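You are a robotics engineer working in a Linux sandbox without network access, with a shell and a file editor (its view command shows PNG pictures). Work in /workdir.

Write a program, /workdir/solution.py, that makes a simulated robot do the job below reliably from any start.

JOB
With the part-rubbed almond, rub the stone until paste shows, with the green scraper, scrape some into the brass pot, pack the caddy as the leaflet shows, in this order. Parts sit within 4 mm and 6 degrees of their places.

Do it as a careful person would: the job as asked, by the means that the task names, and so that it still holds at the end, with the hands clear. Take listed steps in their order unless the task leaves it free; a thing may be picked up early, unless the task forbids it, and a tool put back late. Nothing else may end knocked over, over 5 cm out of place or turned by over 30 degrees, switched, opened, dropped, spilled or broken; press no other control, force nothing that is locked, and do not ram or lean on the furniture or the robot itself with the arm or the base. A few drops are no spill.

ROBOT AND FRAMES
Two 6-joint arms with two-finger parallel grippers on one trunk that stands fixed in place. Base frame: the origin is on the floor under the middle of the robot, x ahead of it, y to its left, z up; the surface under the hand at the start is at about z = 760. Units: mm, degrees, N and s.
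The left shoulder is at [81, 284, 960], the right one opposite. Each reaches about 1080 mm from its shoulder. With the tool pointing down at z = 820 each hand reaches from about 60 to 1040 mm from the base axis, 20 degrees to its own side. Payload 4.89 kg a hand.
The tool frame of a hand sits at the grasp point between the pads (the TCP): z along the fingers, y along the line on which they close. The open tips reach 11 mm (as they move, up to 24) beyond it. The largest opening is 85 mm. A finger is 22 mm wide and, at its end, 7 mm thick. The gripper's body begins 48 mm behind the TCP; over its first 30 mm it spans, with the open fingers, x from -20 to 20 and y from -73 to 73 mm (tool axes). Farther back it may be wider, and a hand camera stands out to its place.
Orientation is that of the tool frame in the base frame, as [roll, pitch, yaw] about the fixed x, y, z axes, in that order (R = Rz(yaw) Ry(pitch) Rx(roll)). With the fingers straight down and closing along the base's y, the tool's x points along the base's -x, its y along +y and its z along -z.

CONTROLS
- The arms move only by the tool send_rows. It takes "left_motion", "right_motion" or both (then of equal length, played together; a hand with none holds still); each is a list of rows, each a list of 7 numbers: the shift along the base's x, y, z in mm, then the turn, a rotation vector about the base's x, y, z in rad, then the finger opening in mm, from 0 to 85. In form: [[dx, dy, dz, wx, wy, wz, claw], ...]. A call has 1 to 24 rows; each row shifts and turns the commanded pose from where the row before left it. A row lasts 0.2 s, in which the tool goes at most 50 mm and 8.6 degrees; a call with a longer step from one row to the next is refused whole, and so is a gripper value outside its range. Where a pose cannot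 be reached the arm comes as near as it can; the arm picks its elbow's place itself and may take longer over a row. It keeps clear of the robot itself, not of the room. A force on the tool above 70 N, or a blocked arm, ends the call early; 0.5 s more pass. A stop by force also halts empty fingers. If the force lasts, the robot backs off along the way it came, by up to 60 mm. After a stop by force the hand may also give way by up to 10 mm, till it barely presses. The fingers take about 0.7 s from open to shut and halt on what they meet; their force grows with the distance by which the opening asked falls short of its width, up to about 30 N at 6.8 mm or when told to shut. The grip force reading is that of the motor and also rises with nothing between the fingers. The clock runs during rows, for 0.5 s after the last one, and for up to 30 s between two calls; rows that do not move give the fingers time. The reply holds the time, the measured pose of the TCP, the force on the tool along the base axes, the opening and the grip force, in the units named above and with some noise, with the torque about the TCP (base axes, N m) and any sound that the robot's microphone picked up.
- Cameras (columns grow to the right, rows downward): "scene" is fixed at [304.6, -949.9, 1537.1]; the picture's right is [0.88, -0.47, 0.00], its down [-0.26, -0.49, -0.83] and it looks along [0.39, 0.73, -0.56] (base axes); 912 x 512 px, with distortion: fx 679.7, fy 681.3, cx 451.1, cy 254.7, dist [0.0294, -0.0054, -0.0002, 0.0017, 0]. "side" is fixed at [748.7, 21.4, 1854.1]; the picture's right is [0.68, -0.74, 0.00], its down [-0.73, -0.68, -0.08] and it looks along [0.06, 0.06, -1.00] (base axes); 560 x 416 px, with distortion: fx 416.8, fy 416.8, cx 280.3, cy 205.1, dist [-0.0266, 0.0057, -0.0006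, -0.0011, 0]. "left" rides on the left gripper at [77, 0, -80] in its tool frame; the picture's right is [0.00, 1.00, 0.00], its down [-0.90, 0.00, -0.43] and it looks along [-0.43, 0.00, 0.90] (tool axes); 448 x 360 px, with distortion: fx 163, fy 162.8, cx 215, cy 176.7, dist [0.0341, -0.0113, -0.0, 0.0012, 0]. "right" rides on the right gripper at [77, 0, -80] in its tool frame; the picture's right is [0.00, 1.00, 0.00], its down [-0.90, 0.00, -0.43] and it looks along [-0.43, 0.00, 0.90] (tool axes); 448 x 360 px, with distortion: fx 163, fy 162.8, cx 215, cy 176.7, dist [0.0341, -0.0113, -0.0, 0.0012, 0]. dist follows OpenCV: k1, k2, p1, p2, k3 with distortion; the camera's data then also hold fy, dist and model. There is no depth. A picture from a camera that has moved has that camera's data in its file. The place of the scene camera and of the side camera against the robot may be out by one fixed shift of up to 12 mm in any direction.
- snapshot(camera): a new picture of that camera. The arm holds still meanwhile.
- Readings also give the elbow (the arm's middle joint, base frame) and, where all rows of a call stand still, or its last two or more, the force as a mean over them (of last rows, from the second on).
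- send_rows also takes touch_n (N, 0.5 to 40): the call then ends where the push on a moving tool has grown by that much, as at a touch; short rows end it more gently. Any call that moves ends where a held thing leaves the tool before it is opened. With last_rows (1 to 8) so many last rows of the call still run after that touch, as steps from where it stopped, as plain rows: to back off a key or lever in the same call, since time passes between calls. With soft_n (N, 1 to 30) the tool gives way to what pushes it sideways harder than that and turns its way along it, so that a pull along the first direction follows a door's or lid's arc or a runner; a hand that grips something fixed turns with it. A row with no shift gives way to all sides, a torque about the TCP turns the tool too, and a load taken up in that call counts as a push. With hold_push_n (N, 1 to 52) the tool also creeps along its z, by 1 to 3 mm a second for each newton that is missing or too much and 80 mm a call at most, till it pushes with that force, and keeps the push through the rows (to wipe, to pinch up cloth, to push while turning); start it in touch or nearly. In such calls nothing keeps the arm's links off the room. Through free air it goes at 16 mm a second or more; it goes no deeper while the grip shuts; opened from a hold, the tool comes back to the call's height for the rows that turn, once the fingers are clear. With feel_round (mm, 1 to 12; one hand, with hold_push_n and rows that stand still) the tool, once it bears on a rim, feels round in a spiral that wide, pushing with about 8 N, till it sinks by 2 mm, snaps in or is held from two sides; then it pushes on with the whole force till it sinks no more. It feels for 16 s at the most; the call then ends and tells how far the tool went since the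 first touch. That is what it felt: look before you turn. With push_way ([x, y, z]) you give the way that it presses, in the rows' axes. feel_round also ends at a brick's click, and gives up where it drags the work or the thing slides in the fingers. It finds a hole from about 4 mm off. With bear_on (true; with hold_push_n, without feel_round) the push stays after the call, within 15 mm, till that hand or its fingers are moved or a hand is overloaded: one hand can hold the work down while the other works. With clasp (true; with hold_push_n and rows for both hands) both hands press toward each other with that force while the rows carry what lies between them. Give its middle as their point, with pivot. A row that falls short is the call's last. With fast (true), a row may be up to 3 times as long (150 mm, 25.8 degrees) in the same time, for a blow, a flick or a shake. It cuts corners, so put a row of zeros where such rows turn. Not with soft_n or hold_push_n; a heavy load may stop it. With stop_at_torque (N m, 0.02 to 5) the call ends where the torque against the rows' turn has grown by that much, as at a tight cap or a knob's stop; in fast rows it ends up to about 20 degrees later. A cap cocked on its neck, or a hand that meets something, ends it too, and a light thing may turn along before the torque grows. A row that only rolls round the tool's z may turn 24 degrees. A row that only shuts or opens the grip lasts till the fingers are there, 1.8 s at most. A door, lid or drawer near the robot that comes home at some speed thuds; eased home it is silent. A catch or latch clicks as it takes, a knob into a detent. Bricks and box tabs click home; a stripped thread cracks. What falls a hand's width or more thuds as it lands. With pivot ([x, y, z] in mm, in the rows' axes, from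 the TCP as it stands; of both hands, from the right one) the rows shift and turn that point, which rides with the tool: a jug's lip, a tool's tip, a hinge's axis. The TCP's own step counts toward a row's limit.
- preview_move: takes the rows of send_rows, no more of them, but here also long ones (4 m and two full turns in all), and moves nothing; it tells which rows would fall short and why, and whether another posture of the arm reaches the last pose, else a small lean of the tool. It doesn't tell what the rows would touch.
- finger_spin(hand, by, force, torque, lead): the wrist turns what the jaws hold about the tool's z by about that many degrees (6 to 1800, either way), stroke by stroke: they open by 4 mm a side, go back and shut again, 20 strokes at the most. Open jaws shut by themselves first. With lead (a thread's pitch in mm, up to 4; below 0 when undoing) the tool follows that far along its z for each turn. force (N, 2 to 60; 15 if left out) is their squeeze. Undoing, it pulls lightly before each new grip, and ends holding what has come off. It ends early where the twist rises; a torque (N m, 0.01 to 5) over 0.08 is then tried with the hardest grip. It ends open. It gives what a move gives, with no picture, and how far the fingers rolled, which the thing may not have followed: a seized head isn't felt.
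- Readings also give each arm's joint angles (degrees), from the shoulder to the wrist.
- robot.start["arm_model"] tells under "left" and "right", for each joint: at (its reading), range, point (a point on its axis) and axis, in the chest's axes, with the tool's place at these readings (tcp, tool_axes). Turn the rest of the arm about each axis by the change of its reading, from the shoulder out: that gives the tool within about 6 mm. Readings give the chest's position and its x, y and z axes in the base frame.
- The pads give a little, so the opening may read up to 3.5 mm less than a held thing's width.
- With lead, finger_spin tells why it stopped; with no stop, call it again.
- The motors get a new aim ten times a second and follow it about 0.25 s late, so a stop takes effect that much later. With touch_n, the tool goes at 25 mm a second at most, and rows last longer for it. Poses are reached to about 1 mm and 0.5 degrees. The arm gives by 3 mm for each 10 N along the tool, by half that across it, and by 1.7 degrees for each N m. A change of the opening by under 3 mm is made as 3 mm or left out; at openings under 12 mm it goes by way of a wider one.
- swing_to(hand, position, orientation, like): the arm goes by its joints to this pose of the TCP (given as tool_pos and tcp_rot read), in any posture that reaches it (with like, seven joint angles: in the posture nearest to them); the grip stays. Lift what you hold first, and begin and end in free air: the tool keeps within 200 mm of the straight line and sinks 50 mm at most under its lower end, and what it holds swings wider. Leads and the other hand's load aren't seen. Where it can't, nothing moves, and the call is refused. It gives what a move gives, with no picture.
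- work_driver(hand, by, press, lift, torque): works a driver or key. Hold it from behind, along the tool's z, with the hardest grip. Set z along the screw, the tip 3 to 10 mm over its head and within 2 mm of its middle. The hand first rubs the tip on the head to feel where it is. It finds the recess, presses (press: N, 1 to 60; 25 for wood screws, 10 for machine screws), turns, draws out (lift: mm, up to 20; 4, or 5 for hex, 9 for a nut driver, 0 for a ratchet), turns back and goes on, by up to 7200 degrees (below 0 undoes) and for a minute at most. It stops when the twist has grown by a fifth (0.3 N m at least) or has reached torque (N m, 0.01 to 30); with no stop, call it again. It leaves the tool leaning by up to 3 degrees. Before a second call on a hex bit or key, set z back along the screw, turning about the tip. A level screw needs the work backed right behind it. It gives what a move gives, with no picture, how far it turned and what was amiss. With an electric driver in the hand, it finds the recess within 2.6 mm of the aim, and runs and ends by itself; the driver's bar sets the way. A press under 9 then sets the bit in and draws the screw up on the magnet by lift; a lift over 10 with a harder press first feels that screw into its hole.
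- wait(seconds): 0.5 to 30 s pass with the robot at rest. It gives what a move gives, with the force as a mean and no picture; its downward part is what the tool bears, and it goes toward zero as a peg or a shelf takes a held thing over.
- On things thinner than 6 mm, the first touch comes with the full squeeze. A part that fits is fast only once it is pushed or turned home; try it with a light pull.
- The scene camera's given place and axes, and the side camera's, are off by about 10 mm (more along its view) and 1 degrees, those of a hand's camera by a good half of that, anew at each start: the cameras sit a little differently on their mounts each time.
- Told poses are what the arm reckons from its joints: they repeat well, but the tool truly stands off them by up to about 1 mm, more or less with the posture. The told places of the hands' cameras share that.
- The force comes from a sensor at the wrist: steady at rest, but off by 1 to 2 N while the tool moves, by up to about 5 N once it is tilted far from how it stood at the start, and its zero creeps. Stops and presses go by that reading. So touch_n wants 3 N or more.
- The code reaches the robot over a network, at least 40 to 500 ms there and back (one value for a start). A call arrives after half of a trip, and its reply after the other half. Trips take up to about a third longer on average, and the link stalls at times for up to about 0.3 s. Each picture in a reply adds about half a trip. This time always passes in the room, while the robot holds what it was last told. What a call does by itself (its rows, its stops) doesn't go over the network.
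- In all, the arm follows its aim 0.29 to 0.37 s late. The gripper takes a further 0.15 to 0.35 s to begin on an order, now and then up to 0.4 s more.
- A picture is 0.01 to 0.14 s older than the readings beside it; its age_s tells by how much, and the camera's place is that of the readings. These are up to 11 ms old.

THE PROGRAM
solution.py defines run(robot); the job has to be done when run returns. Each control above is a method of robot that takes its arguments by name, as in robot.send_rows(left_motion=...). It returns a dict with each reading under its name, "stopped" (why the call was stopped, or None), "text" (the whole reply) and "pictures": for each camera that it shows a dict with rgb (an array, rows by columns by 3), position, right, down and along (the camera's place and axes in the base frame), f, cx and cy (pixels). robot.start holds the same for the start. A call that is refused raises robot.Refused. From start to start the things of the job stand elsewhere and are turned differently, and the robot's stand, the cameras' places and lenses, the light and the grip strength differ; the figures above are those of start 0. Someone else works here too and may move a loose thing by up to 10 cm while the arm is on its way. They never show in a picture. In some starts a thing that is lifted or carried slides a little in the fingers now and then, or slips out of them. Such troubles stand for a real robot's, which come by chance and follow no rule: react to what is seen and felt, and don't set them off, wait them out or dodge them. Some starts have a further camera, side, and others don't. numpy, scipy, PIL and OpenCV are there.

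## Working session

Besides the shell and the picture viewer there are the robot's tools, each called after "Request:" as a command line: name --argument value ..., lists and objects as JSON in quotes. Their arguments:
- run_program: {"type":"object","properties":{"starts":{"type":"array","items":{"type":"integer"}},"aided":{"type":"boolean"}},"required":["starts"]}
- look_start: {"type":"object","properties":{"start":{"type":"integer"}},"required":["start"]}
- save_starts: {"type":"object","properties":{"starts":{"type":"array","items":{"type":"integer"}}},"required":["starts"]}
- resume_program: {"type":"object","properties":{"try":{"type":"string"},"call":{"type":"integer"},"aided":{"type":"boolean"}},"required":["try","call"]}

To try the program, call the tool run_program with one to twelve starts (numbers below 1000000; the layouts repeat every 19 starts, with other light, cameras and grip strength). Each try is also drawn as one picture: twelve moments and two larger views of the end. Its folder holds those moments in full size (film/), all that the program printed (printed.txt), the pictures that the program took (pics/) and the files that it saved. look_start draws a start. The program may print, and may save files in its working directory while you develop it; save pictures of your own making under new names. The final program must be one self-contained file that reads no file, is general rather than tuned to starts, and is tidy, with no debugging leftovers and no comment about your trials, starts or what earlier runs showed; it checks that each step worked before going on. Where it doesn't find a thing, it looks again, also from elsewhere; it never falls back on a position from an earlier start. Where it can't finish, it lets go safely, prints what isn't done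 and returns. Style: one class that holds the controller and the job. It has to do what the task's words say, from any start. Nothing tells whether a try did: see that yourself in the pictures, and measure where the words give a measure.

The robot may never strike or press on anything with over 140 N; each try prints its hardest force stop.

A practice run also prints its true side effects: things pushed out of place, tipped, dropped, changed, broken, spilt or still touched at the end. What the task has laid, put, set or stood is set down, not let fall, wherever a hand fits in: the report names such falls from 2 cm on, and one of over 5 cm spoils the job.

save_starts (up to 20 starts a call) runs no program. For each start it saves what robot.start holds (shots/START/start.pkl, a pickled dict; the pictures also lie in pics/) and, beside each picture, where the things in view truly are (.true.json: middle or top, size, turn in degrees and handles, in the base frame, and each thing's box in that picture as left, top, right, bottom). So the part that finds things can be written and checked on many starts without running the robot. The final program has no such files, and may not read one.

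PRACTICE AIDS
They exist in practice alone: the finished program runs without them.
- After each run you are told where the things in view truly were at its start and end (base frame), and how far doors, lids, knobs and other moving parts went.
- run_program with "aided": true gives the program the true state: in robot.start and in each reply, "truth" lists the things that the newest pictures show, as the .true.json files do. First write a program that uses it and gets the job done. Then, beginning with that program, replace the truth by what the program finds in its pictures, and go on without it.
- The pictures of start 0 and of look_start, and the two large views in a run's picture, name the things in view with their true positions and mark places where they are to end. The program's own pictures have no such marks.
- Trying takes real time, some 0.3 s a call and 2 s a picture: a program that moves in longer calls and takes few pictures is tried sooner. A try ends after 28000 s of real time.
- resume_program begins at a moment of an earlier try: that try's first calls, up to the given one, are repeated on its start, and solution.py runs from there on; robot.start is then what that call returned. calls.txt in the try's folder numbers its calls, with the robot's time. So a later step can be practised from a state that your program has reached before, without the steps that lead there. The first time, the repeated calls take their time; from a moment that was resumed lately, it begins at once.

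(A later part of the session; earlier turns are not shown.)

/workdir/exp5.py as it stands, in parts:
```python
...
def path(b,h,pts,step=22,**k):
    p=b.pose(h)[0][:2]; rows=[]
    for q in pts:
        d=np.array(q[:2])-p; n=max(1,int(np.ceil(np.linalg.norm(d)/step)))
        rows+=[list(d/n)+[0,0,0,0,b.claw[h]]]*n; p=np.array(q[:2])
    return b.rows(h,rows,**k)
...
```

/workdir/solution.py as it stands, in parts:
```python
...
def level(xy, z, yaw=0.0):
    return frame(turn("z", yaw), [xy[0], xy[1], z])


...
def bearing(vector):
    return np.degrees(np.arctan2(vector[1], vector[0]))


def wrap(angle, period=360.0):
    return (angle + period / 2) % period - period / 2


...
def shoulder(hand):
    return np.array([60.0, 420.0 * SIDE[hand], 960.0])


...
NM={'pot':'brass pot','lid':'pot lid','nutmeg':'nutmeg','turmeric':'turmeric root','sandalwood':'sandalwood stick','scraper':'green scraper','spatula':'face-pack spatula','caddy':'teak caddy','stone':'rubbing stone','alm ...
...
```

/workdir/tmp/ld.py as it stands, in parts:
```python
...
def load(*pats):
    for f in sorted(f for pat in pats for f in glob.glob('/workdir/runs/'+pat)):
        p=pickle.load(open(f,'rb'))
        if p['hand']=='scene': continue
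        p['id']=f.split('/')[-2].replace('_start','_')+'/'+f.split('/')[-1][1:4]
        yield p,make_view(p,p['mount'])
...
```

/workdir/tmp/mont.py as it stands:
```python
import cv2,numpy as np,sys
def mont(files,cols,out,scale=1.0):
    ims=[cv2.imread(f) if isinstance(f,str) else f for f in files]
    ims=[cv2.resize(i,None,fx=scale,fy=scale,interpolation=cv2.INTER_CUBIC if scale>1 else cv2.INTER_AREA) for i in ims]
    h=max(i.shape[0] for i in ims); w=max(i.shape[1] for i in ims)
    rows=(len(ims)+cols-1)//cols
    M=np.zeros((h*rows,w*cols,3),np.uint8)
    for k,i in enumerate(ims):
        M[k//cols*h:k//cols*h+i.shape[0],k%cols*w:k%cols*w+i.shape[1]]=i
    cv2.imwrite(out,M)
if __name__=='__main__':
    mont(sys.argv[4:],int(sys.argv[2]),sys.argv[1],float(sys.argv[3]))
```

```bash
cd /workdir && cat src/b_job.py | sed -n 420,800p; cat mk.sh; cat src/z_dbg.py; cat src/z_plan.py
```

```text
            rubbed = self.drag_almond(hand, lean, face, work, min(self.rubs_left, 6))
            if apart(self.see_almond(hand, lean), work) < 8:
                self.rubs_left -= rubbed
            if self.rubs_left <= 0:
                break
        else:
            raise RuntimeError("the almond does not stay between the fingertips")
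        self.park(OTHER[hand])
        self.shift_almond(hand, face, moved(work, -37 * nest[:3, 1]))

    def feel_stone(self, hand, nest):
        """The height at which the fingertips touch the stone beside the almond."""
        middle = self.places["stone"][:3, 3]
        beside = min((moved(nest, side * 26 * nest[:3, 1]) for side in (-1, 1)),
                     key=lambda pose: np.linalg.norm(pose[:3, 3] - middle) + 99 * (not reaches(hand, pose)))
        self.claw[hand] = NEST_GAP + 4
        self.move(hand, raised(beside, 25), raised(beside, 6), pace=15)
        if not self.feel(hand, raised(beside, -8), 1.5) or abs(self.pose(hand)[2, 3] - nest[2, 3] + 2.5) > 2.5:
            raise RuntimeError("the stone's face is not where it should be")
        face = self.lowest(hand, self.pose(hand))
        self.move(hand, raised(beside, 15))
        return face

    def shift_almond(self, hand, face, goal):
        for _ in range(3):
            lean = min(self.least_lean(hand, self.places["almond"], goal), 33)
            self.drag_almond(hand, lean, face, goal, 0)
            if apart(self.see_almond(hand, lean), goal) < 7:
                return
        raise RuntimeError("the almond does not go along with the fingertips")

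    def drag_almond(self, hand, lean, face, goal, rubs):
        """Presses the almond on the stone, takes it to the goal and there rubs it to and fro so many times
        four. Tells how many of these times it was felt to bear the push."""
        start, end = self.nest(hand, self.places["almond"], lean), self.nest(hand, goal, lean)
        self.claw[hand] = NEST_GAP
        self.move(hand, raised(start, 15), *[raised(start, 7)] * 4, pace=12)
        self.settle(hand, raised(start, 7))
        free = self.force(hand)
        self.feel(hand, raised(self.pose(hand), face + 0.8 - self.lowest(hand, self.pose(hand))), 1.5)

        def pressed(pose, gain):
            """The pose at the height that gives the rubbing force; the fingertips stay off the stone."""
            deeper = gain * np.clip(RUB_FORCE - (self.force(hand) - free)[2], -3, 4)
            height = max(self.lowest(hand, self.pose(hand)) - deeper, face + 1.2)
            return raised(pose, height - self.lowest(hand, pose))

        self.move(hand, pressed(start, 0.3), pressed(end, 0.3), pace=5)
        rubbed = 0
        for count in range(rubs):
            steps = np.outer(np.diff(RUB_SWING * np.sin(np.linspace(0, 8 * np.pi, 25))), end[:3, 1])
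            steps[0] += (pressed(end, 0.2) - self.pose(hand))[:3, 3]
            if not self.send(hand, steps) and np.linalg.norm(self.force(hand) - free) > 1.8:
                rubbed += 1
            if rubbed < count:
                break
        self.grip(hand, NEST_GAP + 8)
        self.move(hand, raised(self.pose(hand), 12))
        self.places["almond"] = goal
        return rubbed

    # -------------------------------------------------------------- scraping

    def fill_pot(self):
        if self.rubs_left > 0:
            self.rub()
        self.locate("pot", lambda pose: self.plan_grip("pot", pose, hands=("right",)))
        hand = self.pick("scraper", lambda pose: self.plan_grip("scraper", pose, hands=("right",), headings=(180,)))
        for _ in range(2):
            self.scrape(hand, (0, -13, 13))
            self.wipe_into_pot(hand)
        self.look(hand, self.places["pot"][:3, 3], 0, 175, 45)
        self.set_down(hand)

    def blade_pose(self, hand, point, heading, slope):
        """The pose that sets the blade's edge on a point, the handle rising by `slope` toward `heading`."""
        inside = np.linalg.inv(self.held[hand][1])
        return tool_pose(point, heading, slope - np.degrees(np.arcsin(inside[2, 0])), apply(inside, BLADE_EDGE))

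    def scrape(self, hand, lanes):
        """Pushes the blade's edge over the rubbed patch, lane by lane, keeping clear of the almond."""
        self.locate_stone()
        middle, almond = self.patch(), self.places["almond"]
        heading = outward(hand, middle)
        ahead, across = way(heading), way(heading + 90)
        slope = next((slope for slope in (38, 44, 50) if
                      reaches(hand, raised(self.blade_pose(hand, middle + 22 * ahead, heading, slope), 10))), 55)
        body = apply(almond, ALMOND.solids[0]) - middle
        strokes = []
        for lane in lanes:
            in_lane = (body @ ahead)[np.abs(body @ across - lane) < 13]
            first, last = min([22, *(in_lane[in_lane > 0] - 7)]), max([-24, *(in_lane[in_lane <= 0] + 4)])
            poses = [self.blade_pose(hand, middle + lane * across + run * ahead, heading, slope)
                     for run in np.arange(first, last, -2)]
            poses = [pose for pose in poses if reaches(hand, pose)]
            if len(poses) > 5:
                strokes.append((poses[0], poses[-1]))
        if not strokes:
            raise RuntimeError("the blade cannot get at the rubbed patch")
        self.travel(hand, raised(moved(strokes[0][0], -90 * ahead), 60))
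        self.steady(OTHER[hand], [pose for stroke in strokes for pose in stroke], PARTS["scraper"].width)
        lifted = []
        for first, last in strokes:
            self.move(hand, *lifted, raised(first, 18), raised(first, 9), pace=25)
            if not self.feel(hand, raised(first, -12)):
                raise RuntimeError("the blade did not meet the stone")
            self.send(hand, [[0, 0, -0.6]] + [(last - first)[:3, 3] / 10] * 10 + [np.zeros(3)])
            lifted = [raised(last, 18)]
        self.move(hand, raised(self.pose(hand), 40), pace=15)
        self.park(OTHER[hand])

    def wipe_into_pot(self, hand):
        """Draws the blade's edge backward over the pot's floor."""
        pot = self.locate("pot", lambda pose: (hand, tool_pose(np.zeros(3), 0)))
        heading = outward(hand, pot[:3, 3]) - 15
        ahead = way(heading)
        floor = np.array([pot[0, 3], pot[1, 3], POT_FLOOR_Z])
        start = self.blade_pose(hand, floor - 12 * ahead, heading, 58)
        self.travel(hand, raised(start, 34))
        if not self.feel(hand, raised(start, -10), 2.5) or abs(self.pose(hand)[2, 3] - start[2, 3]) > 9:
            raise RuntimeError("the blade did not meet the pot's floor")
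        up, still = np.array([0, 0, 2.5]), np.zeros(3)
        stroke = [still] + [2.4 * ahead] * 5 + [still, 2 * up, -12 * ahead, still, -up, -up]
        self.send(hand, [-0.3 * up] + (stroke * 6)[1:-2])
        self.move(hand, raised(start, 42), pace=15)

    # -------------------------------------------------------------- packing

    def pack(self, name):
        part = PARTS[name]
        hand = self.pick(name, lambda pose: self.plan_grip(name, pose, self.slot(name)))
        grip = self.held[hand][1]
        turned = self.places[name][:3, :3]
        self.snap(hand)

        def goal():
            return self.slot(name) if part.period else frame(turned, self.slot(name)[:3, 3])

        self.see_caddy(hand, name, heading_and_tilt(hand, goal() @ grip)[0], 30 if part.radius > 30 else 0)
        self.travel(hand, raised(goal() @ grip, part.wall + 8))
        high = self.lower(hand, goal(), part.wall + 8)
        self.let_go(hand)
        self.snap(hand)
        self.packed.append(name)
        self.see_caddy(hand, name, heading_and_tilt(hand, self.pose(hand))[0], 0)


def run(robot):
    Job(robot).run()
cd /workdir; cat src/a_base.py src/b_job.py "$@" > solution.py; python3 -m py_compile solution.py


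import pickle as _pk
NM={'pot':'brass pot','lid':'pot lid','nutmeg':'nutmeg','turmeric':'turmeric root','sandalwood':'sandalwood stick','scraper':'green scraper','spatula':'face-pack spatula','caddy':'teak caddy','stone':'rubbing stone','almond':'part-rubbed almond'}
np.set_printoptions(precision=1,suppress=True,linewidth=200)
_log=open('log.txt','w')
def LOG(*a): print(*a,file=_log,flush=True)
class Spy:
    def __init__(s,r):
        s.r=r; s.start=r.start; s.Refused=r.Refused; s.T={}; s.n=0; s.clock=0; s.note(r.start)
    def note(s,r):
        tr=r.get('truth'); s.clock=r.get('clock',s.clock)
        if tr:
            for t in (tr['things'] if isinstance(tr,dict) else tr): s.T[t['name']]=t
        return r
    def send_rows(s,**k):
        s.n+=1; r=s.note(s.r.send_rows(**k))
        odd=[x for x in r if 'reach' in x]
        if odd or (r['stopped'] and 'as much as' not in r['stopped']): LOG('  !!',s.n,odd,r['stopped'])
        if getattr(s,'verbose',0):
            h='left' if 'left_motion' in k else 'right'; LOG('    ',s.n,r[h+'_tool_pos'],r[h+'_wrist_force'],r[h+'_finger_gap'],r[h+'_gripper_force'],'touch' if r['stopped'] else '')
        return r
    def snapshot(s,camera):
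        import sys
        s.n+=1; r=s.note(s.r.snapshot(camera=camera)); j=s.job
        names=[]; f=sys._getframe(2)
        while f: names.append(f.f_code.co_name); f=f.f_back
        tag=[n for n in names if n not in('look','near','search','w','<listcomp>','guesses','snap')][0]
        p=dict(r['pictures'][camera]); p.update(truth=dict(s.T),mount=j.mount.get(camera),places=dict(j.places),held=j.held.get(camera),packed=list(j.packed),tool=j.pose(camera) if camera in SIDE else None,hand=camera)
        _pk.dump(p,open(f'v{s.n:03d}_{tag}.pkl','wb'))
        return r
def _wrap(name):
    f=getattr(Job,name)
    def w(s,*a,**k):
        R=s.robot; v=getattr(R,'verbose',0)
        if name in('rub','fill_pot','pack','scrape','wipe_into_pot','set_down','steady','pick'): LOG(f'[{R.n} t{R.clock:.0f}]',name,[x for x in a if isinstance(x,(str,tuple))])
        if name in('rub','fill_pot','pack'): _pk.dump({x:y for x,y in s.__dict__.items() if x not in('robot','readings','wide_views')},open(f's{R.n:03d}.pkl','wb'))
        if name in('drag_almond','scrape','wipe_into_pot','lower'): R.verbose=1
        def rel(n,P,t=None):
            t=R.T.get(NM[n]); 
            if t is None or P is None: return 'n/a'
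            return f"{n} off {apply(np.linalg.inv(P),t['centre'])[:2]} yaw {wrap(t['yaw']-bearing(P[:,0])):.1f} foot {t['foot_top_z'][0]-P[2,3]:.1f} tilt {t['tilt']}"
        if name in('lower','scrape','wipe_into_pot'): n,g=s.held[a[0]]; LOG('  in hand',rel(n,s.pose(a[0])@np.linalg.inv(g)))
        try: r=f(s,*a,**k)
        except RuntimeError as e:
            if name in('rub','fill_pot','pack','survey'): LOG('  FAIL',R.n,e)
            raise
        finally: R.verbose=v
        if name=='search': LOG('  found',R.n,rel(a[0],r), rel('almond',s.places['almond']) if a[0]=='stone' else '')
        if name=='see_almond': LOG('  ',rel('almond',r),'left',s.rubs_left)
        if name=='calibrate': LOG('  mount',a[0],s.mount[a[0]],rel('caddy',s.places['caddy']))
        if name=='see_caddy': LOG('  ',R.n,rel('caddy',s.places['caddy']))
        if name=='lower': LOG('  high %.1f'%r)
        if name=='pack' and 'teak caddy' in R.T:
            c=R.T['teak caddy']; x,y,z=PARTS[a[0]].slot; LOG('  PACKED',rel(a[0],level(c['centre'],760,c['yaw'])@level((x,y),z)))
        return r
    setattr(Job,name,w)
for _n in 'survey rub fill_pot pack scrape wipe_into_pot set_down steady pick search see_almond calibrate see_caddy lower drag_almond'.split(): _wrap(_n)
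CADS={0: [707.0, 11.0], 1: [758.0, -52.0], 2: [608.0, -102.0], 3: [659.0, -120.0], 4: [613.0, -37.0], 5: [628.0, -182.0], 6: [604.0, -221.0], 7: [655.0, -200.0], 8: [676.0, -18.0], 9: [686.0, -113.0], 10: [616.0, -126.0], 11: [603.0, -62.0], 12: [561.0, -224.0], 13: [643.0, -166.0], 14: [675.0, -73.0], 15: [673.0, -91.0], 16: [709.0, -25.0], 17: [582.0, -246.0], 18: [720.0, -129.0]}
def run(robot):
    spy=Spy(robot); spy.job=job=Job(spy)
    if 'teak caddy' not in spy.T: return job.run()
    lay=min(CADS,key=lambda i:np.linalg.norm(np.array(CADS[i])-spy.T['teak caddy']['centre'][:2])); mode=PLAN.get(lay,PLAN.get('*')); LOG('layout',lay,mode)
    if mode=='all': return job.run()
    steps=[job.survey]
    if mode=='pack': steps+=[lambda n=n:job.pack(n) for n in PARTS]
    else: job.rubs_left=mode; steps+=[job.rub,job.fill_pot]
    fails=0
    for st in steps:
        for _ in range(2):
            if spy.clock>LIMIT: break
            try: st(); break
            except (RuntimeError,robot.Refused) as e:
                print('trouble',spy.n,e); job.clear_hands()
    job.clear_hands()
PLAN={1:12,7:6,14:3,3:6,'*':'pack'}; LIMIT=380
```

```bash
cd /workdir && cat tmp/ld.py; cat tmp/t3.py; cat tmp/t7.py; cat tmp/t11.py; ls tmp; ls runs | tail -30; ls shots | head -60
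```

```text
import sys,pickle,glob; sys.path.insert(0,'/workdir'); sys.path.insert(0,'/workdir/tmp')
from solution import *
from mont import mont
def load(*pats):
    for f in sorted(f for pat in pats for f in glob.glob('/workdir/runs/'+pat)):
        p=pickle.load(open(f,'rb'))
        if p['hand']=='scene': continue
        p['id']=f.split('/')[-2].replace('_start','_')+'/'+f.split('/')[-1][1:4]
        yield p,make_view(p,p['mount'])
def tp(p,n,z=None):
    t=p['truth'][NM[n]]; return level(t['centre'],t['foot_top_z'][0] if z is None else z,t.get('yaw') or 0)
def rect(v,P,hx,hy,st): return np.clip(sample(v,grid(P,hx,hy,st))*[155,172,200],0,255).astype(np.uint8)[::-1,:,::-1].copy()
import sys,json,pickle; sys.path.insert(0,'.')
from solution import *
class Stop(Exception): pass
for i in range(19):
    T={}
    for cam in ('side','right','left','scene'):
        for t in json.load(open(f'shots/{i}/pics/000_{cam}.true.json'))['things']: T[t['name']]=t
    j=Job.__new__(Job); j.places={n:level(T[m]['centre'],775.2 if n in('stone','almond') else 760,T[m]['yaw']) for n,m in NM.items()}; j.held={'left':None,'right':None}
    j.robot=SimpleNamespace(n=0,clock=0,T={}); j.pose=lambda h:np.eye(4)
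    al=j.places['almond']; st=j.places['stone']
    work = {hand: level(j.patch(), STONE_Z, outward(hand, j.patch()) - 10 * SIDE[hand]) for hand in SIDE}
    le={h:j.least_lean(h,al,work[h]) for h in('right','left')}; h=min(le,key=le.get); l2=j.least_lean(h,work[h]); n=j.nest(h,work[h],l2); j.places['almond']=work[h]
    out=[]
    def cross(hand,p,o): out.append(raised(p,-12)); raise Stop
    j.cross=cross; W=[moved(n,s*15*n[:3,1]) for s in(-1,1)]
    def rep(W,g): p=out[-1]; return 'pl%.0f sd%.0f room %.0f'%(bearing(apply(p,[11,0,24.3])-st[:3,3]),bearing(-p[:3,2]),min(clearance(hand_balls(p,14),hand_balls(w,g)) for w in W))
    try: j.steady(OTHER[h],W,9)
    except Stop: pass
    s=f'{i} {h[0]}{le[h]}/{l2} {rep(W,9)} |'
    hand,g=j.plan_grip('scraper',j.places['scraper'],hands=('right',),headings=(180,)); j.held['right']=('scraper',g); s+=' a%.0f'%np.degrees(np.arcsin(np.linalg.inv(g)[2,0]))
    j.locate_stone=lambda:st; j.travel=lambda *a:None; j.places['almond']=moved(work[h],-37*n[:3,1])
    def steady(hand,W,g):
        global s
        s+=' sl%.0f '%np.degrees(np.arccos(-W[0][2,2]))+str([(round((apply(p@np.linalg.inv(j.held['right'][1]),BLADE_EDGE)-j.patch())@way(outward('right',j.patch())))) for p in W])
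        try: Job.steady(j,hand,W,g)
        finally: s+=rep(W,14)
    j.steady=steady
    try: j.scrape('right',(0,-13,13))
    except Stop: pass
    print(s,(j.places['almond']-st)[:2,3])
import sys,json,pickle; sys.path.insert(0,'.')
import solution
from solution import *
LIM=float(sys.argv[1])
def reaches(hand,*poses):
    for pose in poses:
        _, link, inner = arm_plane(hand, pose)
        if not 280 < np.linalg.norm(inner) < LIM or link @ pose[:3, 0] > np.cos(np.radians(14)): return False
    return True
solution.reaches=reaches
for i in range(19):
    T={}
    for cam in ('side','right','left','scene'):
        for t in json.load(open(f'shots/{i}/pics/000_{cam}.true.json'))['things']: T[t['name']]=t
    al=level(T[NM['almond']]['centre'],775.2,T[NM['almond']]['yaw']); st=np.array([*T[NM['stone']]['centre'][:2],775.2])
    s=f'{i} st{st[:2]} al{(al[:3,3]-st)[:2]} yaw{wrap(bearing(al[:,0]),180):.0f}'
    for h in ('right','left'):
        le=Job.plan_nest(h,al)
        if le is None: s+=f' | {h[0]} --'; continue
        n=Job.nest(h,al,le); o=OTHER[h]
        busy=[hand_balls(moved(n,k*18*n[:3,1]),9) for k in(-1,0,1)]; opts=[]
        for lean in (39,47,55):
          for place in range(60,221,10):
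            for side in range(70,191,10):
                p=tool_pose(st+40*way(place*SIDE[o]),side*SIDE[o]+180,lean,(11,0,24.3))
                if reaches(o,p,raised(p,40)): opts.append((min(clearance(hand_balls(p,14),b) for b in busy),lean,place,side))
        s+=f' | {h[0]}{le} hd{heading_and_tilt(h,n)[0]:.0f} '+' '.join('%.0f(%d %d %d)'%max(x for x in opts if x[1]==L) for L in(39,47,55) if any(x[1]==L for x in opts))
    print(s)
from ld import *
import solution
L=list(load('040_start12/v[01]*locate_stone.pkl','040_start13/v[01][0-3]*locate_stone.pkl','041*/v*locate_stone.pkl'))
def circ(view,middle):
    rays=np.array([way(a) for a in range(0,360,5)]); runs=np.arange(35,80.)
    rgb=sample(view,middle+rays[:,None]*runs[:,None])
    off=~stone_like(rgb)&(hue_of(rgb)[...,1]<0.25)|(hue_of(rgb)[...,0]<-0.25)
    at=off.argmax(axis=1); beyond=rgb[np.arange(len(rays)),np.minimum(at+3,len(runs)-1)]
    ok=(at>0)&(hue_of(beyond)[:,0]>-0.25)
    edge=(middle+rays*runs[at][:,None])[ok,:2]
    s=least_squares(lambda c:np.linalg.norm(edge-c,axis=1)-60,middle[:2],loss='cauchy',f_scale=3)
    return s.x,edge
ims=[]
for p,v in L:
    S=tp(p,'stone',775.2); d=np.linalg.norm(v.pose[:2,3]-S[:2,3])
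    if d>200: continue
    s=find_stone(v,S,200,200); c,e=circ(v,s[:3,3])
    o=f"{p['id']} d{d:.0f} old {apply(np.linalg.inv(S),s[:3,3])[:2]} new {apply(np.linalg.inv(S),[*c,775])[:2]} r{np.median(np.linalg.norm(e-c,axis=1)):.0f}"
    im=rect(v,S,80,80,0.8)
    for q in apply(np.linalg.inv(S),np.c_[e,np.full(len(e),775)]): cv2.circle(im,(int(100+q[0]/0.8),int(100-q[1]/0.8)),1,(0,0,255))
    ims.append(im)
    A=tp(p,'almond',775.2)
    for hue,g in (((.52,.72),[(.1,.4)]),((.52,.72),[(.12,.55),(.05,.22)])):
        K=kind(hue,ALMOND.solids,180); r=spot(v,K,S,62,62,1)
        o+=" | "+' '.join('%.1f/%.2f/%.1f'%((apart(q,A),a,l)) for q,a,l in [fit(v,K,x,np.array(g)) for x in r])
    print(o)
mont(ims,8,'o.png',1)
a.png
b.png
c.png
c1.py
c2.py
c3.py
cad.png
cad.py
cad2.py
cadfit.pkl
col.py
geo.py
l0.png
ld.py
log.txt
m13.npy
mont.py
o.png
o1.png
o2.png
t1.py
t10.py
t11.py
t12.py
t13.py
t14.py
t2.py
t3.py
t4.py
t5.py
t6.py
t7.py
t8.py
t9.py
tab.py
vc.py
vm.py
034_start10
034_start12
034_start15
034_start17
035_start10
035_start12
035_start15
035_start17
036_start0
036_start1
036_start17
036_start8
037_start12
037_start17
038_start12
039_start13
040_start12
040_start13
041_start0
041_start1
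041_start12
041_start13
041_start14
041_start17
041_start18
041_start2
041_start3
041_start5
041_start7
041_start9
0
1
10
11
12
13
14
15
16
17
18
2
3
4
5
6
7
8
9
```

View /workdir/start0/pics/000_scene.png

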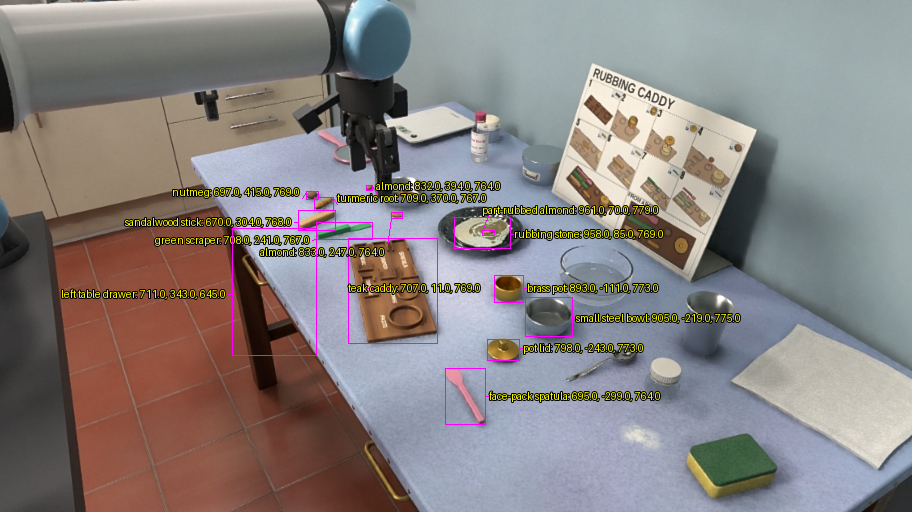

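```bash
cd /workdir && cat > tmp/lay.py <<'E'
import sys,json; sys.path.insert(0,'/workdir')
from solution import *
def things(i):
    T={}
    for cam in ('side','right','left','scene'):
        try:
            for t in json.load(open(f'/workdir/shots/{i}/pics/000_{cam}.true.json'))['things']: T[t['name']]=t
        except FileNotFoundError: pass
    return T
def places(i):
    T=things(i); return {n:level(T[m]['centre'],775.2 if n in('stone','almond') else 760,T[m]['yaw'] or 0) for n,m in NM.items()}
if __name__=='__main__':
  for i in range(19):
    P=places(i); st=P['stone'][:2,3]
    print(i,'st',st,'y%.0f'%bearing(P['stone'][:,0]),'dR%.0f dL%.0f'%tuple(np.linalg.norm(st-shoulder(h)[:2]) for h in('right','left')),'al',P['almond'][:2,3]-st,'%.0f'%wrap(bearing(P['almond'][:,0]),180),'pot',P['pot'][:2,3],'scr',P['scraper'][:2,3],'%.0f'%bearing(P['scraper'][:,0]),'cad',P['caddy'][:2,3],'%.0f'%bearing(P['caddy'][:,0]))
E
python3 tmp/lay.py; python3 - <<'E'
import json
d=json.load(open('/workdir/shots/0/pics/000_scene.true.json'))
for t in d['things']: print(t)
print({k:v for k,v in d.items() if k!='things'})
E
```

```text
0 st [958.  85.] y-67 dR1030 dL958 al [  3. -15.] -9 pot [ 893. -111.] scr [708. 241.] 0 cad [707.  11.] -106
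1 st [974.  16.] y-81 dR1013 dL999 al [ -1. -15.] -23 pot [ 899. -197.] scr [736. 148.] -174 cad [758. -52.] -90
2 st [868.  -6.] y-53 dR908 dL913 al [  6. -13.] 5 pot [ 783. -191.] scr [632. 135.] -14 cad [ 608. -102.] 71
3 st [896. -65.] y-117 dR908 dL966 al [ -9. -12.] -59 pot [ 805. -251.] scr [672.  77.] 172 cad [ 659. -120.] -106
4 st [882.   8.] y-72 dR927 dL919 al [  2. -15.] -14 pot [ 818. -152.] scr [600. 193.] -10 cad [613. -37.] -70
5 st [ 908. -164.] y-116 dR886 dL1030 al [ -8. -12.] -58 pot [ 804. -363.] scr [720.  11.] 1 cad [ 628. -182.] 105
6 st [ 887. -227.] y-86 dR849 dL1050 al [ -1. -14.] -28 pot [ 791. -370.] scr [631. -20.] -6 cad [ 604. -221.] -60
7 st [ 916. -234.] y-109 dR876 dL1077 al [ -7. -12.] -51 pot [ 844. -373.] scr [667.   4.] -3 cad [ 655. -200.] -127
8 st [937.  12.] y-95 dR978 dL967 al [ -4. -14.] -37 pot [ 809. -135.] scr [657. 200.] 0 cad [676. -18.] -84
9 st [925. -33.] y-105 dR948 dL976 al [ -6. -13.] -47 pot [ 870. -246.] scr [709. 105.] 167 cad [ 686. -113.] -89
10 st [ 851. -116.] y-101 dR847 dL955 al [ -5. -14.] -43 pot [ 816. -266.] scr [667.  83.] -9 cad [ 616. -126.] -111
11 st [843.  56.] y-51 dR916 dL863 al [  7. -13.] 7 pot [ 737. -158.] scr [520. 149.] -153 cad [603. -62.] -88
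12 st [ 809. -204.] y-93 dR780 dL975 al [ -3. -14.] -35 pot [ 716. -367.] scr [518.  16.] 95 cad [ 561. -224.] -99
13 st [ 892. -106.] y-102 dR889 dL984 al [ -6. -14.] -44 pot [ 835. -297.] scr [664.  46.] 155 cad [ 643. -166.] -113
14 st [934. -22.] y-122 dR960 dL979 al [-10. -11.] -64 pot [ 808. -229.] scr [645. 119.] 168 cad [675. -73.] -89
15 st [857. -37.] y-97 dR884 dL919 al [ -4. -14.] -39 pot [ 791. -257.] scr [602. 102.] -179 cad [673. -91.] -93
16 st [937. -23.] y-102 dR963 dL983 al [ -5. -14.] -44 pot [ 832. -174.] scr [684. 168.] 6 cad [709. -25.] -87
17 st [ 791. -188.] y-89 dR767 dL951 al [ -2. -14.] -31 pot [ 690. -403.] scr [529. -42.] 14 cad [ 582. -246.] -97
18 st [ 908. -142.] y-94 dR892 dL1017 al [ -4. -14.] -36 pot [ 877. -282.] scr [713.  49.] 1 cad [ 720. -129.] -87
{'name': 'part-rubbed almond', 'centre': [961.0, 70.0, 779.0], 'size': [24.0, 12.0, 7.0], 'yaw': 171.0, 'tilt': 0, 'foot_top_z': [775.0, 783.0], 'box': [482, 230, 494, 235]}
{'name': 'rubbing stone', 'centre': [958.0, 85.0, 769.0], 'size': [111.0, 122.0, 13.0], 'yaw': -67.0, 'tilt': 0, 'foot_top_z': [763.0, 775.0], 'box': [454, 217, 510, 248]}
{'name': 'green scraper', 'centre': [708.0, 241.0, 767.0], 'size': [120.0, 20.0, 14.0], 'yaw': 0.0, 'tilt': 0, 'foot_top_z': [760.0, 774.0], 'box': [316, 222, 372, 239]}
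{'name': 'brass pot', 'centre': [893.0, -111.0, 773.0], 'size': [52.0, 52.0, 26.0], 'yaw': -72.0, 'tilt': 0, 'foot_top_z': [760.0, 786.0], 'box': [494, 275, 523, 302]}
{'name': 'teak caddy', 'centre': [707.0, 11.0, 769.0], 'size': [300.0, 120.0, 19.0], 'yaw': -106.0, 'tilt': 0, 'foot_top_z': [760.0, 779.0], 'box': [348, 238, 437, 343]}
{'name': 'face-pack spatula', 'centre': [695.0, -299.0, 764.0], 'size': [126.0, 23.0, 8.0], 'yaw': 83.0, 'tilt': 0, 'foot_top_z': [760.0, 768.0], 'box': [445, 368, 485, 424]}
{'name': 'sandalwood stick', 'centre': [670.0, 304.0, 768.0], 'size': [85.0, 19.0, 17.0], 'yaw': 15.0, 'tilt': 0, 'foot_top_z': [760.0, 777.0], 'box': [298, 210, 335, 230]}
{'name': 'turmeric root', 'centre': [709.0, 370.0, 767.0], 'size': [54.0, 15.0, 13.0], 'yaw': 26.0, 'tilt': 0, 'foot_top_z': [760.0, 773.0], 'box': [314, 197, 333, 210]}
{'name': 'nutmeg', 'centre': [697.0, 415.0, 769.0], 'size': [26.0, 20.0, 17.0], 'yaw': -7.0, 'tilt': 0, 'foot_top_z': [760.0, 777.0], 'box': [306, 191, 318, 199]}
{'name': 'pot lid', 'centre': [798.0, -243.0, 773.0], 'size': [53.0, 53.0, 26.0], 'yaw': -61.0, 'tilt': 0, 'foot_top_z': [760.0, 786.0], 'box': [487, 339, 519, 360]}
{'name': 'small steel bowl', 'centre': [905.0, -219.0, 775.0], 'size': [80.0, 80.0, 31.0], 'yaw': -87.0, 'tilt': 0, 'foot_top_z': [760.0, 791.0], 'box': [525, 297, 572, 336]}
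{'name': 'almond', 'centre': [832.0, 394.0, 764.0], 'size': [25.0, 13.0, 8.0], 'yaw': 33.0, 'tilt': 15, 'foot_top_z': [758.0, 769.0], 'box': [366, 185, 372, 190]}
{'name': 'almond', 'centre': [833.0, 247.0, 764.0], 'size': [25.0, 14.0, 8.0], 'yaw': -47.0, 'tilt': 14, 'foot_top_z': [758.0, 770.0], 'box': [391, 212, 402, 218]}
{'name': 'left table drawer', 'centre': [711.0, 343.0, 645.0], 'handles': [[519.0, 334.0, 663.0]], 'moves': 'slides', 'axis': [-1.0, -0.05, 0.0], 'now': 0.0, 'shut_open': [0.0, 300.0], 'box': [232, 228, 316, 355]}
{'time_s': 0.0}
```

```bash
cd /workdir && cat runs/041_start7/log.txt | cut -c1-150 | head -120
```

```text
layout 7 6
  found 3 caddy off [ 3.3 10.5] yaw -0.2 foot 0.0 tilt 0 
  mount left [ 4.1  0.2 10.9 -0.2 -0.3  0.5] caddy off [-1.1 -0.1] yaw -0.3 foot 0.0 tilt 0
  mount right [-1.6  6.5  4.2 -0.4 -0.4 -0.4] caddy off [-1.4  0.4] yaw -0.4 foot 0.0 tilt 0
[21 t47] rub []
  found 24 stone off [ 0.3 -1.8] yaw -109.0 foot -12.2 tilt 0 almond off [ 1.1 -0.4] yaw -2.0 foot -0.2 tilt 0
   almond off [ 1.1 -0.2] yaw -3.6 foot -0.2 tilt 0 left 6
     31 [910.3, -248.1, 810.2] [0.6, 0.2, 0.5] 9.2 0.1 
     32 [910.0, -247.8, 801.4] [0.5, 0.2, 1.9] 9.2 4.9 touch
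  !! 33 [] stopped in row 2 (right hand): the held thing left the tool; the commanded pose is now the measured one
     33 [911.1, -246.8, 801.4] [0.8, 0.2, 2.3] 10.0 12.0 touch
  !! 34 [] stopped in row 1 (right hand): the held thing left the tool; the commanded pose is now the measured one
     34 [911.0, -245.8, 803.8] [-0.4, 0.2, 1.7] 8.9 0.2 touch
     35 [911.9, -231.4, 801.0] [1.1, -1.0, 2.8] 9.7 1.0 
     36 [912.6, -231.9, 800.0] [0.3, 0.3, 0.5] 15.9 0.0 
     37 [912.7, -232.2, 812.2] [0.3, 0.4, 0.1] 16.5 0.1 
   almond off [0.4 0.7] yaw 176.7 foot -0.2 tilt 0 left 6
[40 t84] steady ['left']
   almond off [-0.   0.5] yaw 177.0 foot -0.2 tilt 0 left 6
     46 [912.4, -230.6, 808.6] [0.5, 0.1, 0.5] 8.4 0.1 
     47 [913.2, -230.6, 808.5] [0.3, 0.1, 0.4] 8.4 0.1 
     48 [913.0, -230.5, 802.1] [0.2, 0.2, 0.3] 8.4 0.1 touch
     49 [912.3, -232.4, 801.6] [0.2, 0.4, 2.2] 8.9 0.6 
     50 [911.8, -231.9, 801.5] [0.2, -0.9, 2.0] 9.2 1.3 
     51 [912.0, -232.0, 801.2] [0.7, -1.7, 3.4] 9.2 2.5 
     52 [911.4, -231.7, 801.3] [0.7, -2.5, 4.1] 9.2 1.8 
     53 [911.8, -231.9, 801.2] [0.8, -2.2, 3.9] 9.2 2.4 
     54 [911.7, -231.6, 801.2] [0.3, -1.8, 3.9] 9.2 2.4 
     55 [911.7, -232.1, 801.1] [0.9, -1.5, 3.7] 9.7 1.8 
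     56 [911.3, -231.3, 799.5] [0.0, 0.0, 0.5] 15.9 0.1 
     57 [911.4, -231.0, 811.1] [-0.1, 0.6, -0.1] 15.9 0.0 
   almond off [-0.2 -0.7] yaw 178.6 foot -0.2 tilt 0 left 6
     62 [912.0, -232.6, 808.8] [0.1, 0.3, 0.3] 8.4 0.0 
     63 [911.1, -231.2, 809.1] [0.8, 0.0, -0.2] 8.4 0.0 
     64 [912.7, -232.4, 808.6] [0.2, 0.0, 0.4] 8.4 0.0 
     65 [912.5, -232.0, 802.5] [0.3, 0.3, 1.3] 8.4 0.4 touch
     66 [925.2, -267.0, 801.8] [0.9, 1.8, 2.9] 8.9 1.0 
     67 [925.4, -267.2, 800.9] [0.5, 0.0, 0.6] 16.5 0.1 
     68 [925.1, -267.1, 812.6] [-0.1, 0.1, 0.0] 16.5 0.1 
   almond off [-0.5 -0.9] yaw 176.7 foot -0.2 tilt 0 left 0
[70 t165] fill_pot []
  found 74 pot off [0.4 1.2] yaw -104.0 foot 0.0 tilt 0 
[74 t171] pick ['scraper']
  found 76 scraper off [0.3 0.9] yaw 0.2 foot 0.0 tilt 0 
[82 t187] scrape ['right', (0, -13, 13)]
  in hand scraper off [0.4 0.3] yaw 0.0 foot -0.0 tilt 0
     83 [658.5, 3.6, 828.7] [-0.1, -0.1, -0.2] 14.0 37.7 
     84 [933.8, -318.4, 869.0] [-0.2, 0.5, 0.4] 14.0 37.6 
     85 [945.3, -331.3, 871.8] [0.2, -0.1, 0.1] 14.0 37.6 
  found 86 stone off [-2.6 -9.6] yaw -109.0 foot -12.2 tilt 0 almond off [-0.3 -1.1] yaw 178.7 foot -0.2 tilt 0
     87 [883.7, -230.4, 897.3] [-1.8, 0.8, -0.3] 14.0 37.4 
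[87 t199] steady ['left']
     88 [894.4, -181.7, 813.2] [0.8, -0.8, 0.6] 14.0 0.0 
     89 [895.5, -180.8, 800.5] [0.7, -1.6, 1.2] 13.5 0.2 touch
     90 [895.8, -180.9, 800.4] [-0.9, -0.9, 11.1] 14.0 0.3 
     91 [971.7, -210.4, 847.1] [-1.5, 1.1, 0.2] 14.0 37.8 
     92 [971.2, -209.9, 837.2] [-1.1, 0.7, 0.7] 14.0 38.1 touch
     93 [929.4, -221.7, 837.3] [4.2, -2.0, 2.3] 14.0 37.7 
     94 [973.3, -220.8, 845.5] [-1.4, 0.8, 0.2] 14.0 37.3 
     95 [973.4, -222.6, 837.5] [-1.2, 0.8, 0.5] 14.0 38.0 touch
     96 [930.6, -232.1, 837.4] [0.1, 1.8, 3.0] 14.0 38.1 
     97 [968.9, -197.2, 847.5] [2.8, 0.4, 2.1] 14.0 37.6 
     98 [967.8, -197.4, 838.2] [-0.6, 0.6, 1.0] 14.0 37.7 touch
     99 [935.0, -213.2, 837.2] [35.2, -5.0, -3.3] 14.0 38.3 
     100 [930.1, -213.8, 859.8] [22.2, -10.0, -29.5] 14.0 38.2 
     101 [896.4, -181.4, 842.3] [-12.4, 6.9, 10.1] 14.0 0.1 
     102 [469.7, 591.1, 993.1] [-0.6, 0.6, -0.1] 84.8 0.1 
[102 t239] wipe_into_pot ['right']
  in hand scraper off [-0.1 -0.1] yaw 0.0 foot -37.3 tilt 38
     103 [902.2, -419.8, 855.4] [0.1, -0.1, 0.0] 14.0 38.1 
  found 104 pot off [0.5 0.9] yaw -104.0 foot 0.0 tilt 0 
     105 [845.8, -374.0, 869.9] [-2.6, 1.0, 0.1] 14.0 38.0 
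     106 [846.0, -373.8, 836.3] [-2.3, 1.3, 0.4] 14.0 38.0 touch
     107 [846.4, -374.0, 836.0] [-2.2, 1.1, 2.2] 14.0 37.9 
     108 [846.3, -374.3, 835.8] [-2.7, 0.4, 0.5] 14.0 37.6 
     109 [846.7, -374.4, 840.4] [-2.5, 0.9, -0.5] 14.0 37.9 
     110 [845.3, -374.2, 876.6] [-2.5, 0.7, -0.8] 14.0 38.4 
[110 t268] scrape ['right', (0, -13, 13)]
  in hand scraper off [-0.3 -0.1] yaw 0.5 foot -51.1 tilt 57
     111 [949.9, -321.8, 871.2] [-0.5, -0.4, 0.6] 14.0 37.6 
  found 112 stone off [ 1.7 -7.1] yaw -103.0 foot -12.2 tilt 0 almond off [-0.4 -1. ] yaw 178.7 foot -0.2 tilt 0
     113 [858.0, -243.3, 897.3] [-1.9, 0.3, 0.1] 14.0 37.4 
[113 t274] steady ['left']
     114 [883.6, -189.1, 812.1] [1.3, -1.2, 1.3] 13.5 0.1 
     115 [883.4, -188.7, 800.5] [0.2, -1.4, 2.0] 13.5 0.0 touch
     116 [883.5, -188.6, 800.3] [-1.4, -0.8, 10.1] 13.5 0.2 
     117 [945.9, -222.8, 847.2] [-1.7, 0.9, 0.1] 14.0 38.1 
     118 [945.6, -222.4, 837.2] [-1.6, 1.0, 0.7] 14.0 37.5 touch
     119 [903.6, -233.0, 837.4] [0.0, 0.4, 2.4] 14.0 37.3 
     120 [948.5, -236.1, 845.7] [-2.0, 0.9, 0.2] 14.0 38.0 
     121 [948.5, -235.6, 837.4] [-1.5, 0.9, 1.1] 14.0 37.7 touch
     122 [905.6, -245.6, 837.5] [0.3, 0.7, 2.6] 14.0 38.0 
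     123 [942.7, -212.6, 854.1] [-4.0, -6.4, 14.2] 14.0 38.5 
     124 [944.6, -213.5, 853.1] [-1.3, -3.9, 1.5] 14.0 38.3 touch
     125 [901.3, -222.7, 851.6] [-0.7, -0.9, 1.1] 14.0 37.3 
     126 [901.1, -222.3, 891.5] [-1.8, 0.7, 0.1] 14.0 38.0 
     127 [884.3, -187.3, 846.4] [0.9, 2.7, -3.6] 13.5 0.1 
     128 [469.2, 589.2, 1002.9] [-0.7, -0.8, -0.4] 85.3 0.0 
[128 t315] wipe_into_pot ['right']
  in hand scraper off [ 0.5 -0. ] yaw 0.6 foot -36.8 tilt 36
     129 [901.1, -419.2, 854.9] [-0.5, 0.2, 0.5] 14.0 37.7 
  found 130 pot off [1.1 0.2] yaw -103.0 foot 0.0 tilt 0 
     131 [850.8, -375.0, 868.7] [-2.5, 1.4, 0.0] 14.0 37.2 
     132 [851.1, -375.2, 835.5] [-2.5, 1.4, 0.8] 14.0 37.8 touch
     133 [850.9, -375.5, 835.3] [-2.1, 1.3, 2.1] 14.0 37.6 
     134 [850.8, -375.7, 835.1] [-3.0, 0.8, 0.9] 14.0 37.8 
     135 [850.3, -375.5, 839.8] [-2.3, 0.4, -0.4] 14.0 37.8 
     136 [850.5, -375.5, 877.0] [-3.0, 1.1, -0.4] 14.0 38.0 
[138 t346] set_down ['right']
  in hand scraper off [1.8 0.2] yaw 0.5 foot -6.6 tilt 3
     141 [659.7, 3.6, 811.9] [-0.1, 0.5, -0.1] 14.0 38.0 
     142 [658.5, 3.5, 810.8] [0.1, 0.1, 0.0] 14.0 37.7 
     143 [658.5, 3.1, 792.5] [-0.1, 0.4, 1.4] 14.0 37.9 touch
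  high 6.3
```

```bash
cd /workdir && cat tmp/t12.py tmp/t13.py tmp/t14.py; ls runs/041_start9 | head -20; grep -il "broke" runs/041*/* 2>/dev/null | head; grep -h "slipped" -B6 runs/04*/log.txt | cut -c1-170
```

```text
from ld import *
ims=[]
for r in ('041_start9','041_start18'):
  for kindp in ('pack','see_caddy'):
    seen=set()
    for p,v in load(f'{r}/v*_{kindp}.pkl'):
        if p['held']: continue
        n=list(PARTS)[len(p['packed'])-(kindp!='pack')]
        if n in seen: continue
        seen.add(n); P=tp(p,n); C=tp(p,'caddy'); x,y,z=PARTS[n].slot
        ims.append(rect(v,C@level((x,y),z+PARTS[n].height/2),70,50,0.62))
mont(ims,7,'o.png',1)
from ld import *
from collections import defaultdict
np.set_printoptions(precision=2)
R=defaultdict(list)
for p,v in load('041*/v*_pack.pkl','041*/v*_see_caddy.pkl'):
    if p['held']: continue
    obl=p['tool'][2,3]<850 and 0
    C=tp(p,'caddy')
    for n,K in PARTS.items():
        x,y,z=K.slot; S=C@level((x,y),z); P=tp(p,n); d=np.linalg.norm(v.pose[:2,3]-P[:2,3])
        if apart(S,P)>5 or (n=='pot' and apart(tp(p,'lid'),P)<5): continue
        top=d<40
        if not top and apart(p['tool'],P)>10: continue
        q,a,l=fit(v,K,P,(CADDY.hue,),(4,2))
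        inner=np.median(sample(v,grid(raised(P,K.height*.8 if n!='lid' else 6),K.radius*.6,3,1)).reshape(-1,3),0); wood=np.median(sample(v,grid(C@level((x,y),10),30,25,1)).reshape(-1,3),0)
        R[n,top].append([*apply(np.linalg.inv(P),q[:3,3])[:2],wrap(bearing(q[:,0])-bearing(P[:,0])),a,l,*hue_of(inner),*hue_of(wood)])
for k,r in sorted(R.items()): r=np.array(r); print(k,len(r),r.mean(0),'sd',r.std(0)[:3],'amin %.2f'%r[:,3].min())
R=defaultdict(list)
for p,v in load('041*/v*_pick.pkl'):
    n=min(PARTS,key=lambda n:apart(tp(p,n),p['tool'])); P=tp(p,n); q,a,l=fit(v,PARTS[n],P)
    R[n].append([*apply(np.linalg.inv(P),q[:3,3])[:2],wrap(bearing(q[:,0])-bearing(P[:,0])),a,l])
for k,r in sorted(R.items()): r=np.array(r); print('hover',k,len(r),r.mean(0),'max',abs(r).max(0)[:3],'amin %.2f'%r[:,3].min())
R=defaultdict(list); F=defaultdict(list)
for p,v in load('041_start[0259]/v*_locate.pkl','041_start1[278]/v*_locate.pkl'):
    n0=min(PARTS,key=lambda n:np.linalg.norm(tp(p,n)[:2,3]-v.pose[:2,3])); P=tp(p,n0)
    if np.linalg.norm(P[:2,3]-v.pose[:2,3])>70 or P[2,3]>761 or sum(x[0]==p['id'][:6] for x in R[n0])>0: continue
    for n,K in PARTS.items():
        for r in spot(v,K,P,60+K.radius,60+K.radius,1 if K.radius<20 else 2):
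            q,a,l=max((fit(v,K,r@level((0,0),0,f)) for f in (0,180)),key=lambda x:x[1])
            if apart(q,tp(p,n))<5:
                if n==n0: R[n].append((p['id'][:6],round(float(a),2),round(float(l),1)))
            elif a>.4: F[n].append((round(float(a),2),round(float(l),1)))
for n in PARTS: print(n,sorted(x[1:] for x in R[n]),'\n   false',sorted(F[n])[::-1][:7])
from ld import *
from collections import defaultdict
import solution
np.set_printoptions(precision=2)
R=defaultdict(list); Q=defaultdict(list); N=[]
for p,v in load('041*/v*_pack.pkl'):
    C=tp(p,'caddy'); n=min(PARTS,key=lambda n:apart(tp(p,n),p['tool'])-(n=='lid')*3)
    q=refine_caddy(v,p['places']['caddy'],p['packed']+[n]); x,y,z=PARTS[n].slot
    Q[n].append('None' if q is None else '%.1f,%.1f'%tuple(apply(np.linalg.inv(p['places']['caddy'])@q,[x,y,0])[:2]-[x,y]))
    Q[n][-1]+='(%.2f)'%fit(v,CADDY,p['places']['caddy'],spans=(8,3,2))[1]
for n in Q: print(n,*Q[n])
for p,v in load('041*/v*_see_caddy.pkl'):
    C=tp(p,'caddy'); S=C@level((40,28),22)
    if np.linalg.norm(v.pose[:2,3]-S[:2,3])<40:
        a=sample(v,grid(S,6,5,1)).reshape(-1,3); w=sample(v,grid(C@level((3,25),10),10,15,1)).reshape(-1,3); r=sample(v,grid(S,8,12,1))[...,0]
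        N.append((apart(tp(p,'nutmeg'),S)<5,*np.round(hue_of(a.mean(0))-hue_of(w.mean(0)),2),round(r.std()/r.mean(),2)))
    if p['held']: continue
    for n,K in PARTS.items():
        x,y,z=K.slot; S=C@level((x,y),z); P=tp(p,n); d=np.linalg.norm(v.pose[:2,3]-P[:2,3])
        if apart(S,P)>5 or (n=='pot' and apart(tp(p,'lid'),P)<5) or d>40 or n=='nutmeg': continue
        q,a,l=fit(v,K,P,(CADDY.hue,0.72*CADDY.hue),(4,2)); s=spot(v,K,P,100,100,1.5,1)
        R[n].append([*apply(np.linalg.inv(P),q[:3,3])[:2],wrap(bearing(q[:,0])-bearing(P[:,0])),a,l,apart(s[0],P) if s else 99])
for k,r in sorted(R.items()): r=np.array(r); print(k,len(r),r.mean(0),'max',abs(r).max(0),'amin %.2f'%r[:,3].min())
print(np.array(sorted(N),float))
calls.txt
film
film.png
log.txt
pics
printed.txt
s021.pkl
s041.pkl
s059.pkl
s081.pkl
s099.pkl
s120.pkl
s142.pkl
solution.py
v003_locate_caddy.pkl
v006_calibrate.pkl
v008_calibrate.pkl
v010_calibrate.pkl
v012_calibrate.pkl
v015_calibrate.pkl
     112 [891.7, -165.2, 870.2] [-0.2, -0.1, -0.1] 14.0 23.3 
     114 [683.2, -250.1, 1006.6] [0.2, 0.0, 0.3] 14.0 22.6 
     116 [684.0, 199.6, 1007.7] [-0.3, -0.7, -0.2] 14.0 22.7 
     118 [859.9, -150.4, 1030.4] [1.2, -0.4, 0.3] 14.0 22.5 
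  !! 120 [] stopped in row 13 (right hand): the held thing left the tool; the commanded pose is now the measured one
     120 [649.7, -433.2, 1013.9] [0.4, 0.5, 0.6] 0.0 18.8 touch
  FAIL 120 the scraper slipped out of the fingers
--
   44 caddy off [-1.4 -0.9] yaw -0.2 foot 0.0 tilt 0
  PACKED pot off [0.9 0.2] yaw -174.0 foot 0.0 tilt 0
[44 t78] pack ['lid']
[44 t78] pick ['lid']
  found 46 lid off [ 0.4 -0.6] yaw -111.0 foot 0.0 tilt 0 
  !! 53 [] stopped in row 1 (right hand): the held thing left the tool; the commanded pose is now the measured one
  FAIL 53 the lid slipped out of the fingers
```

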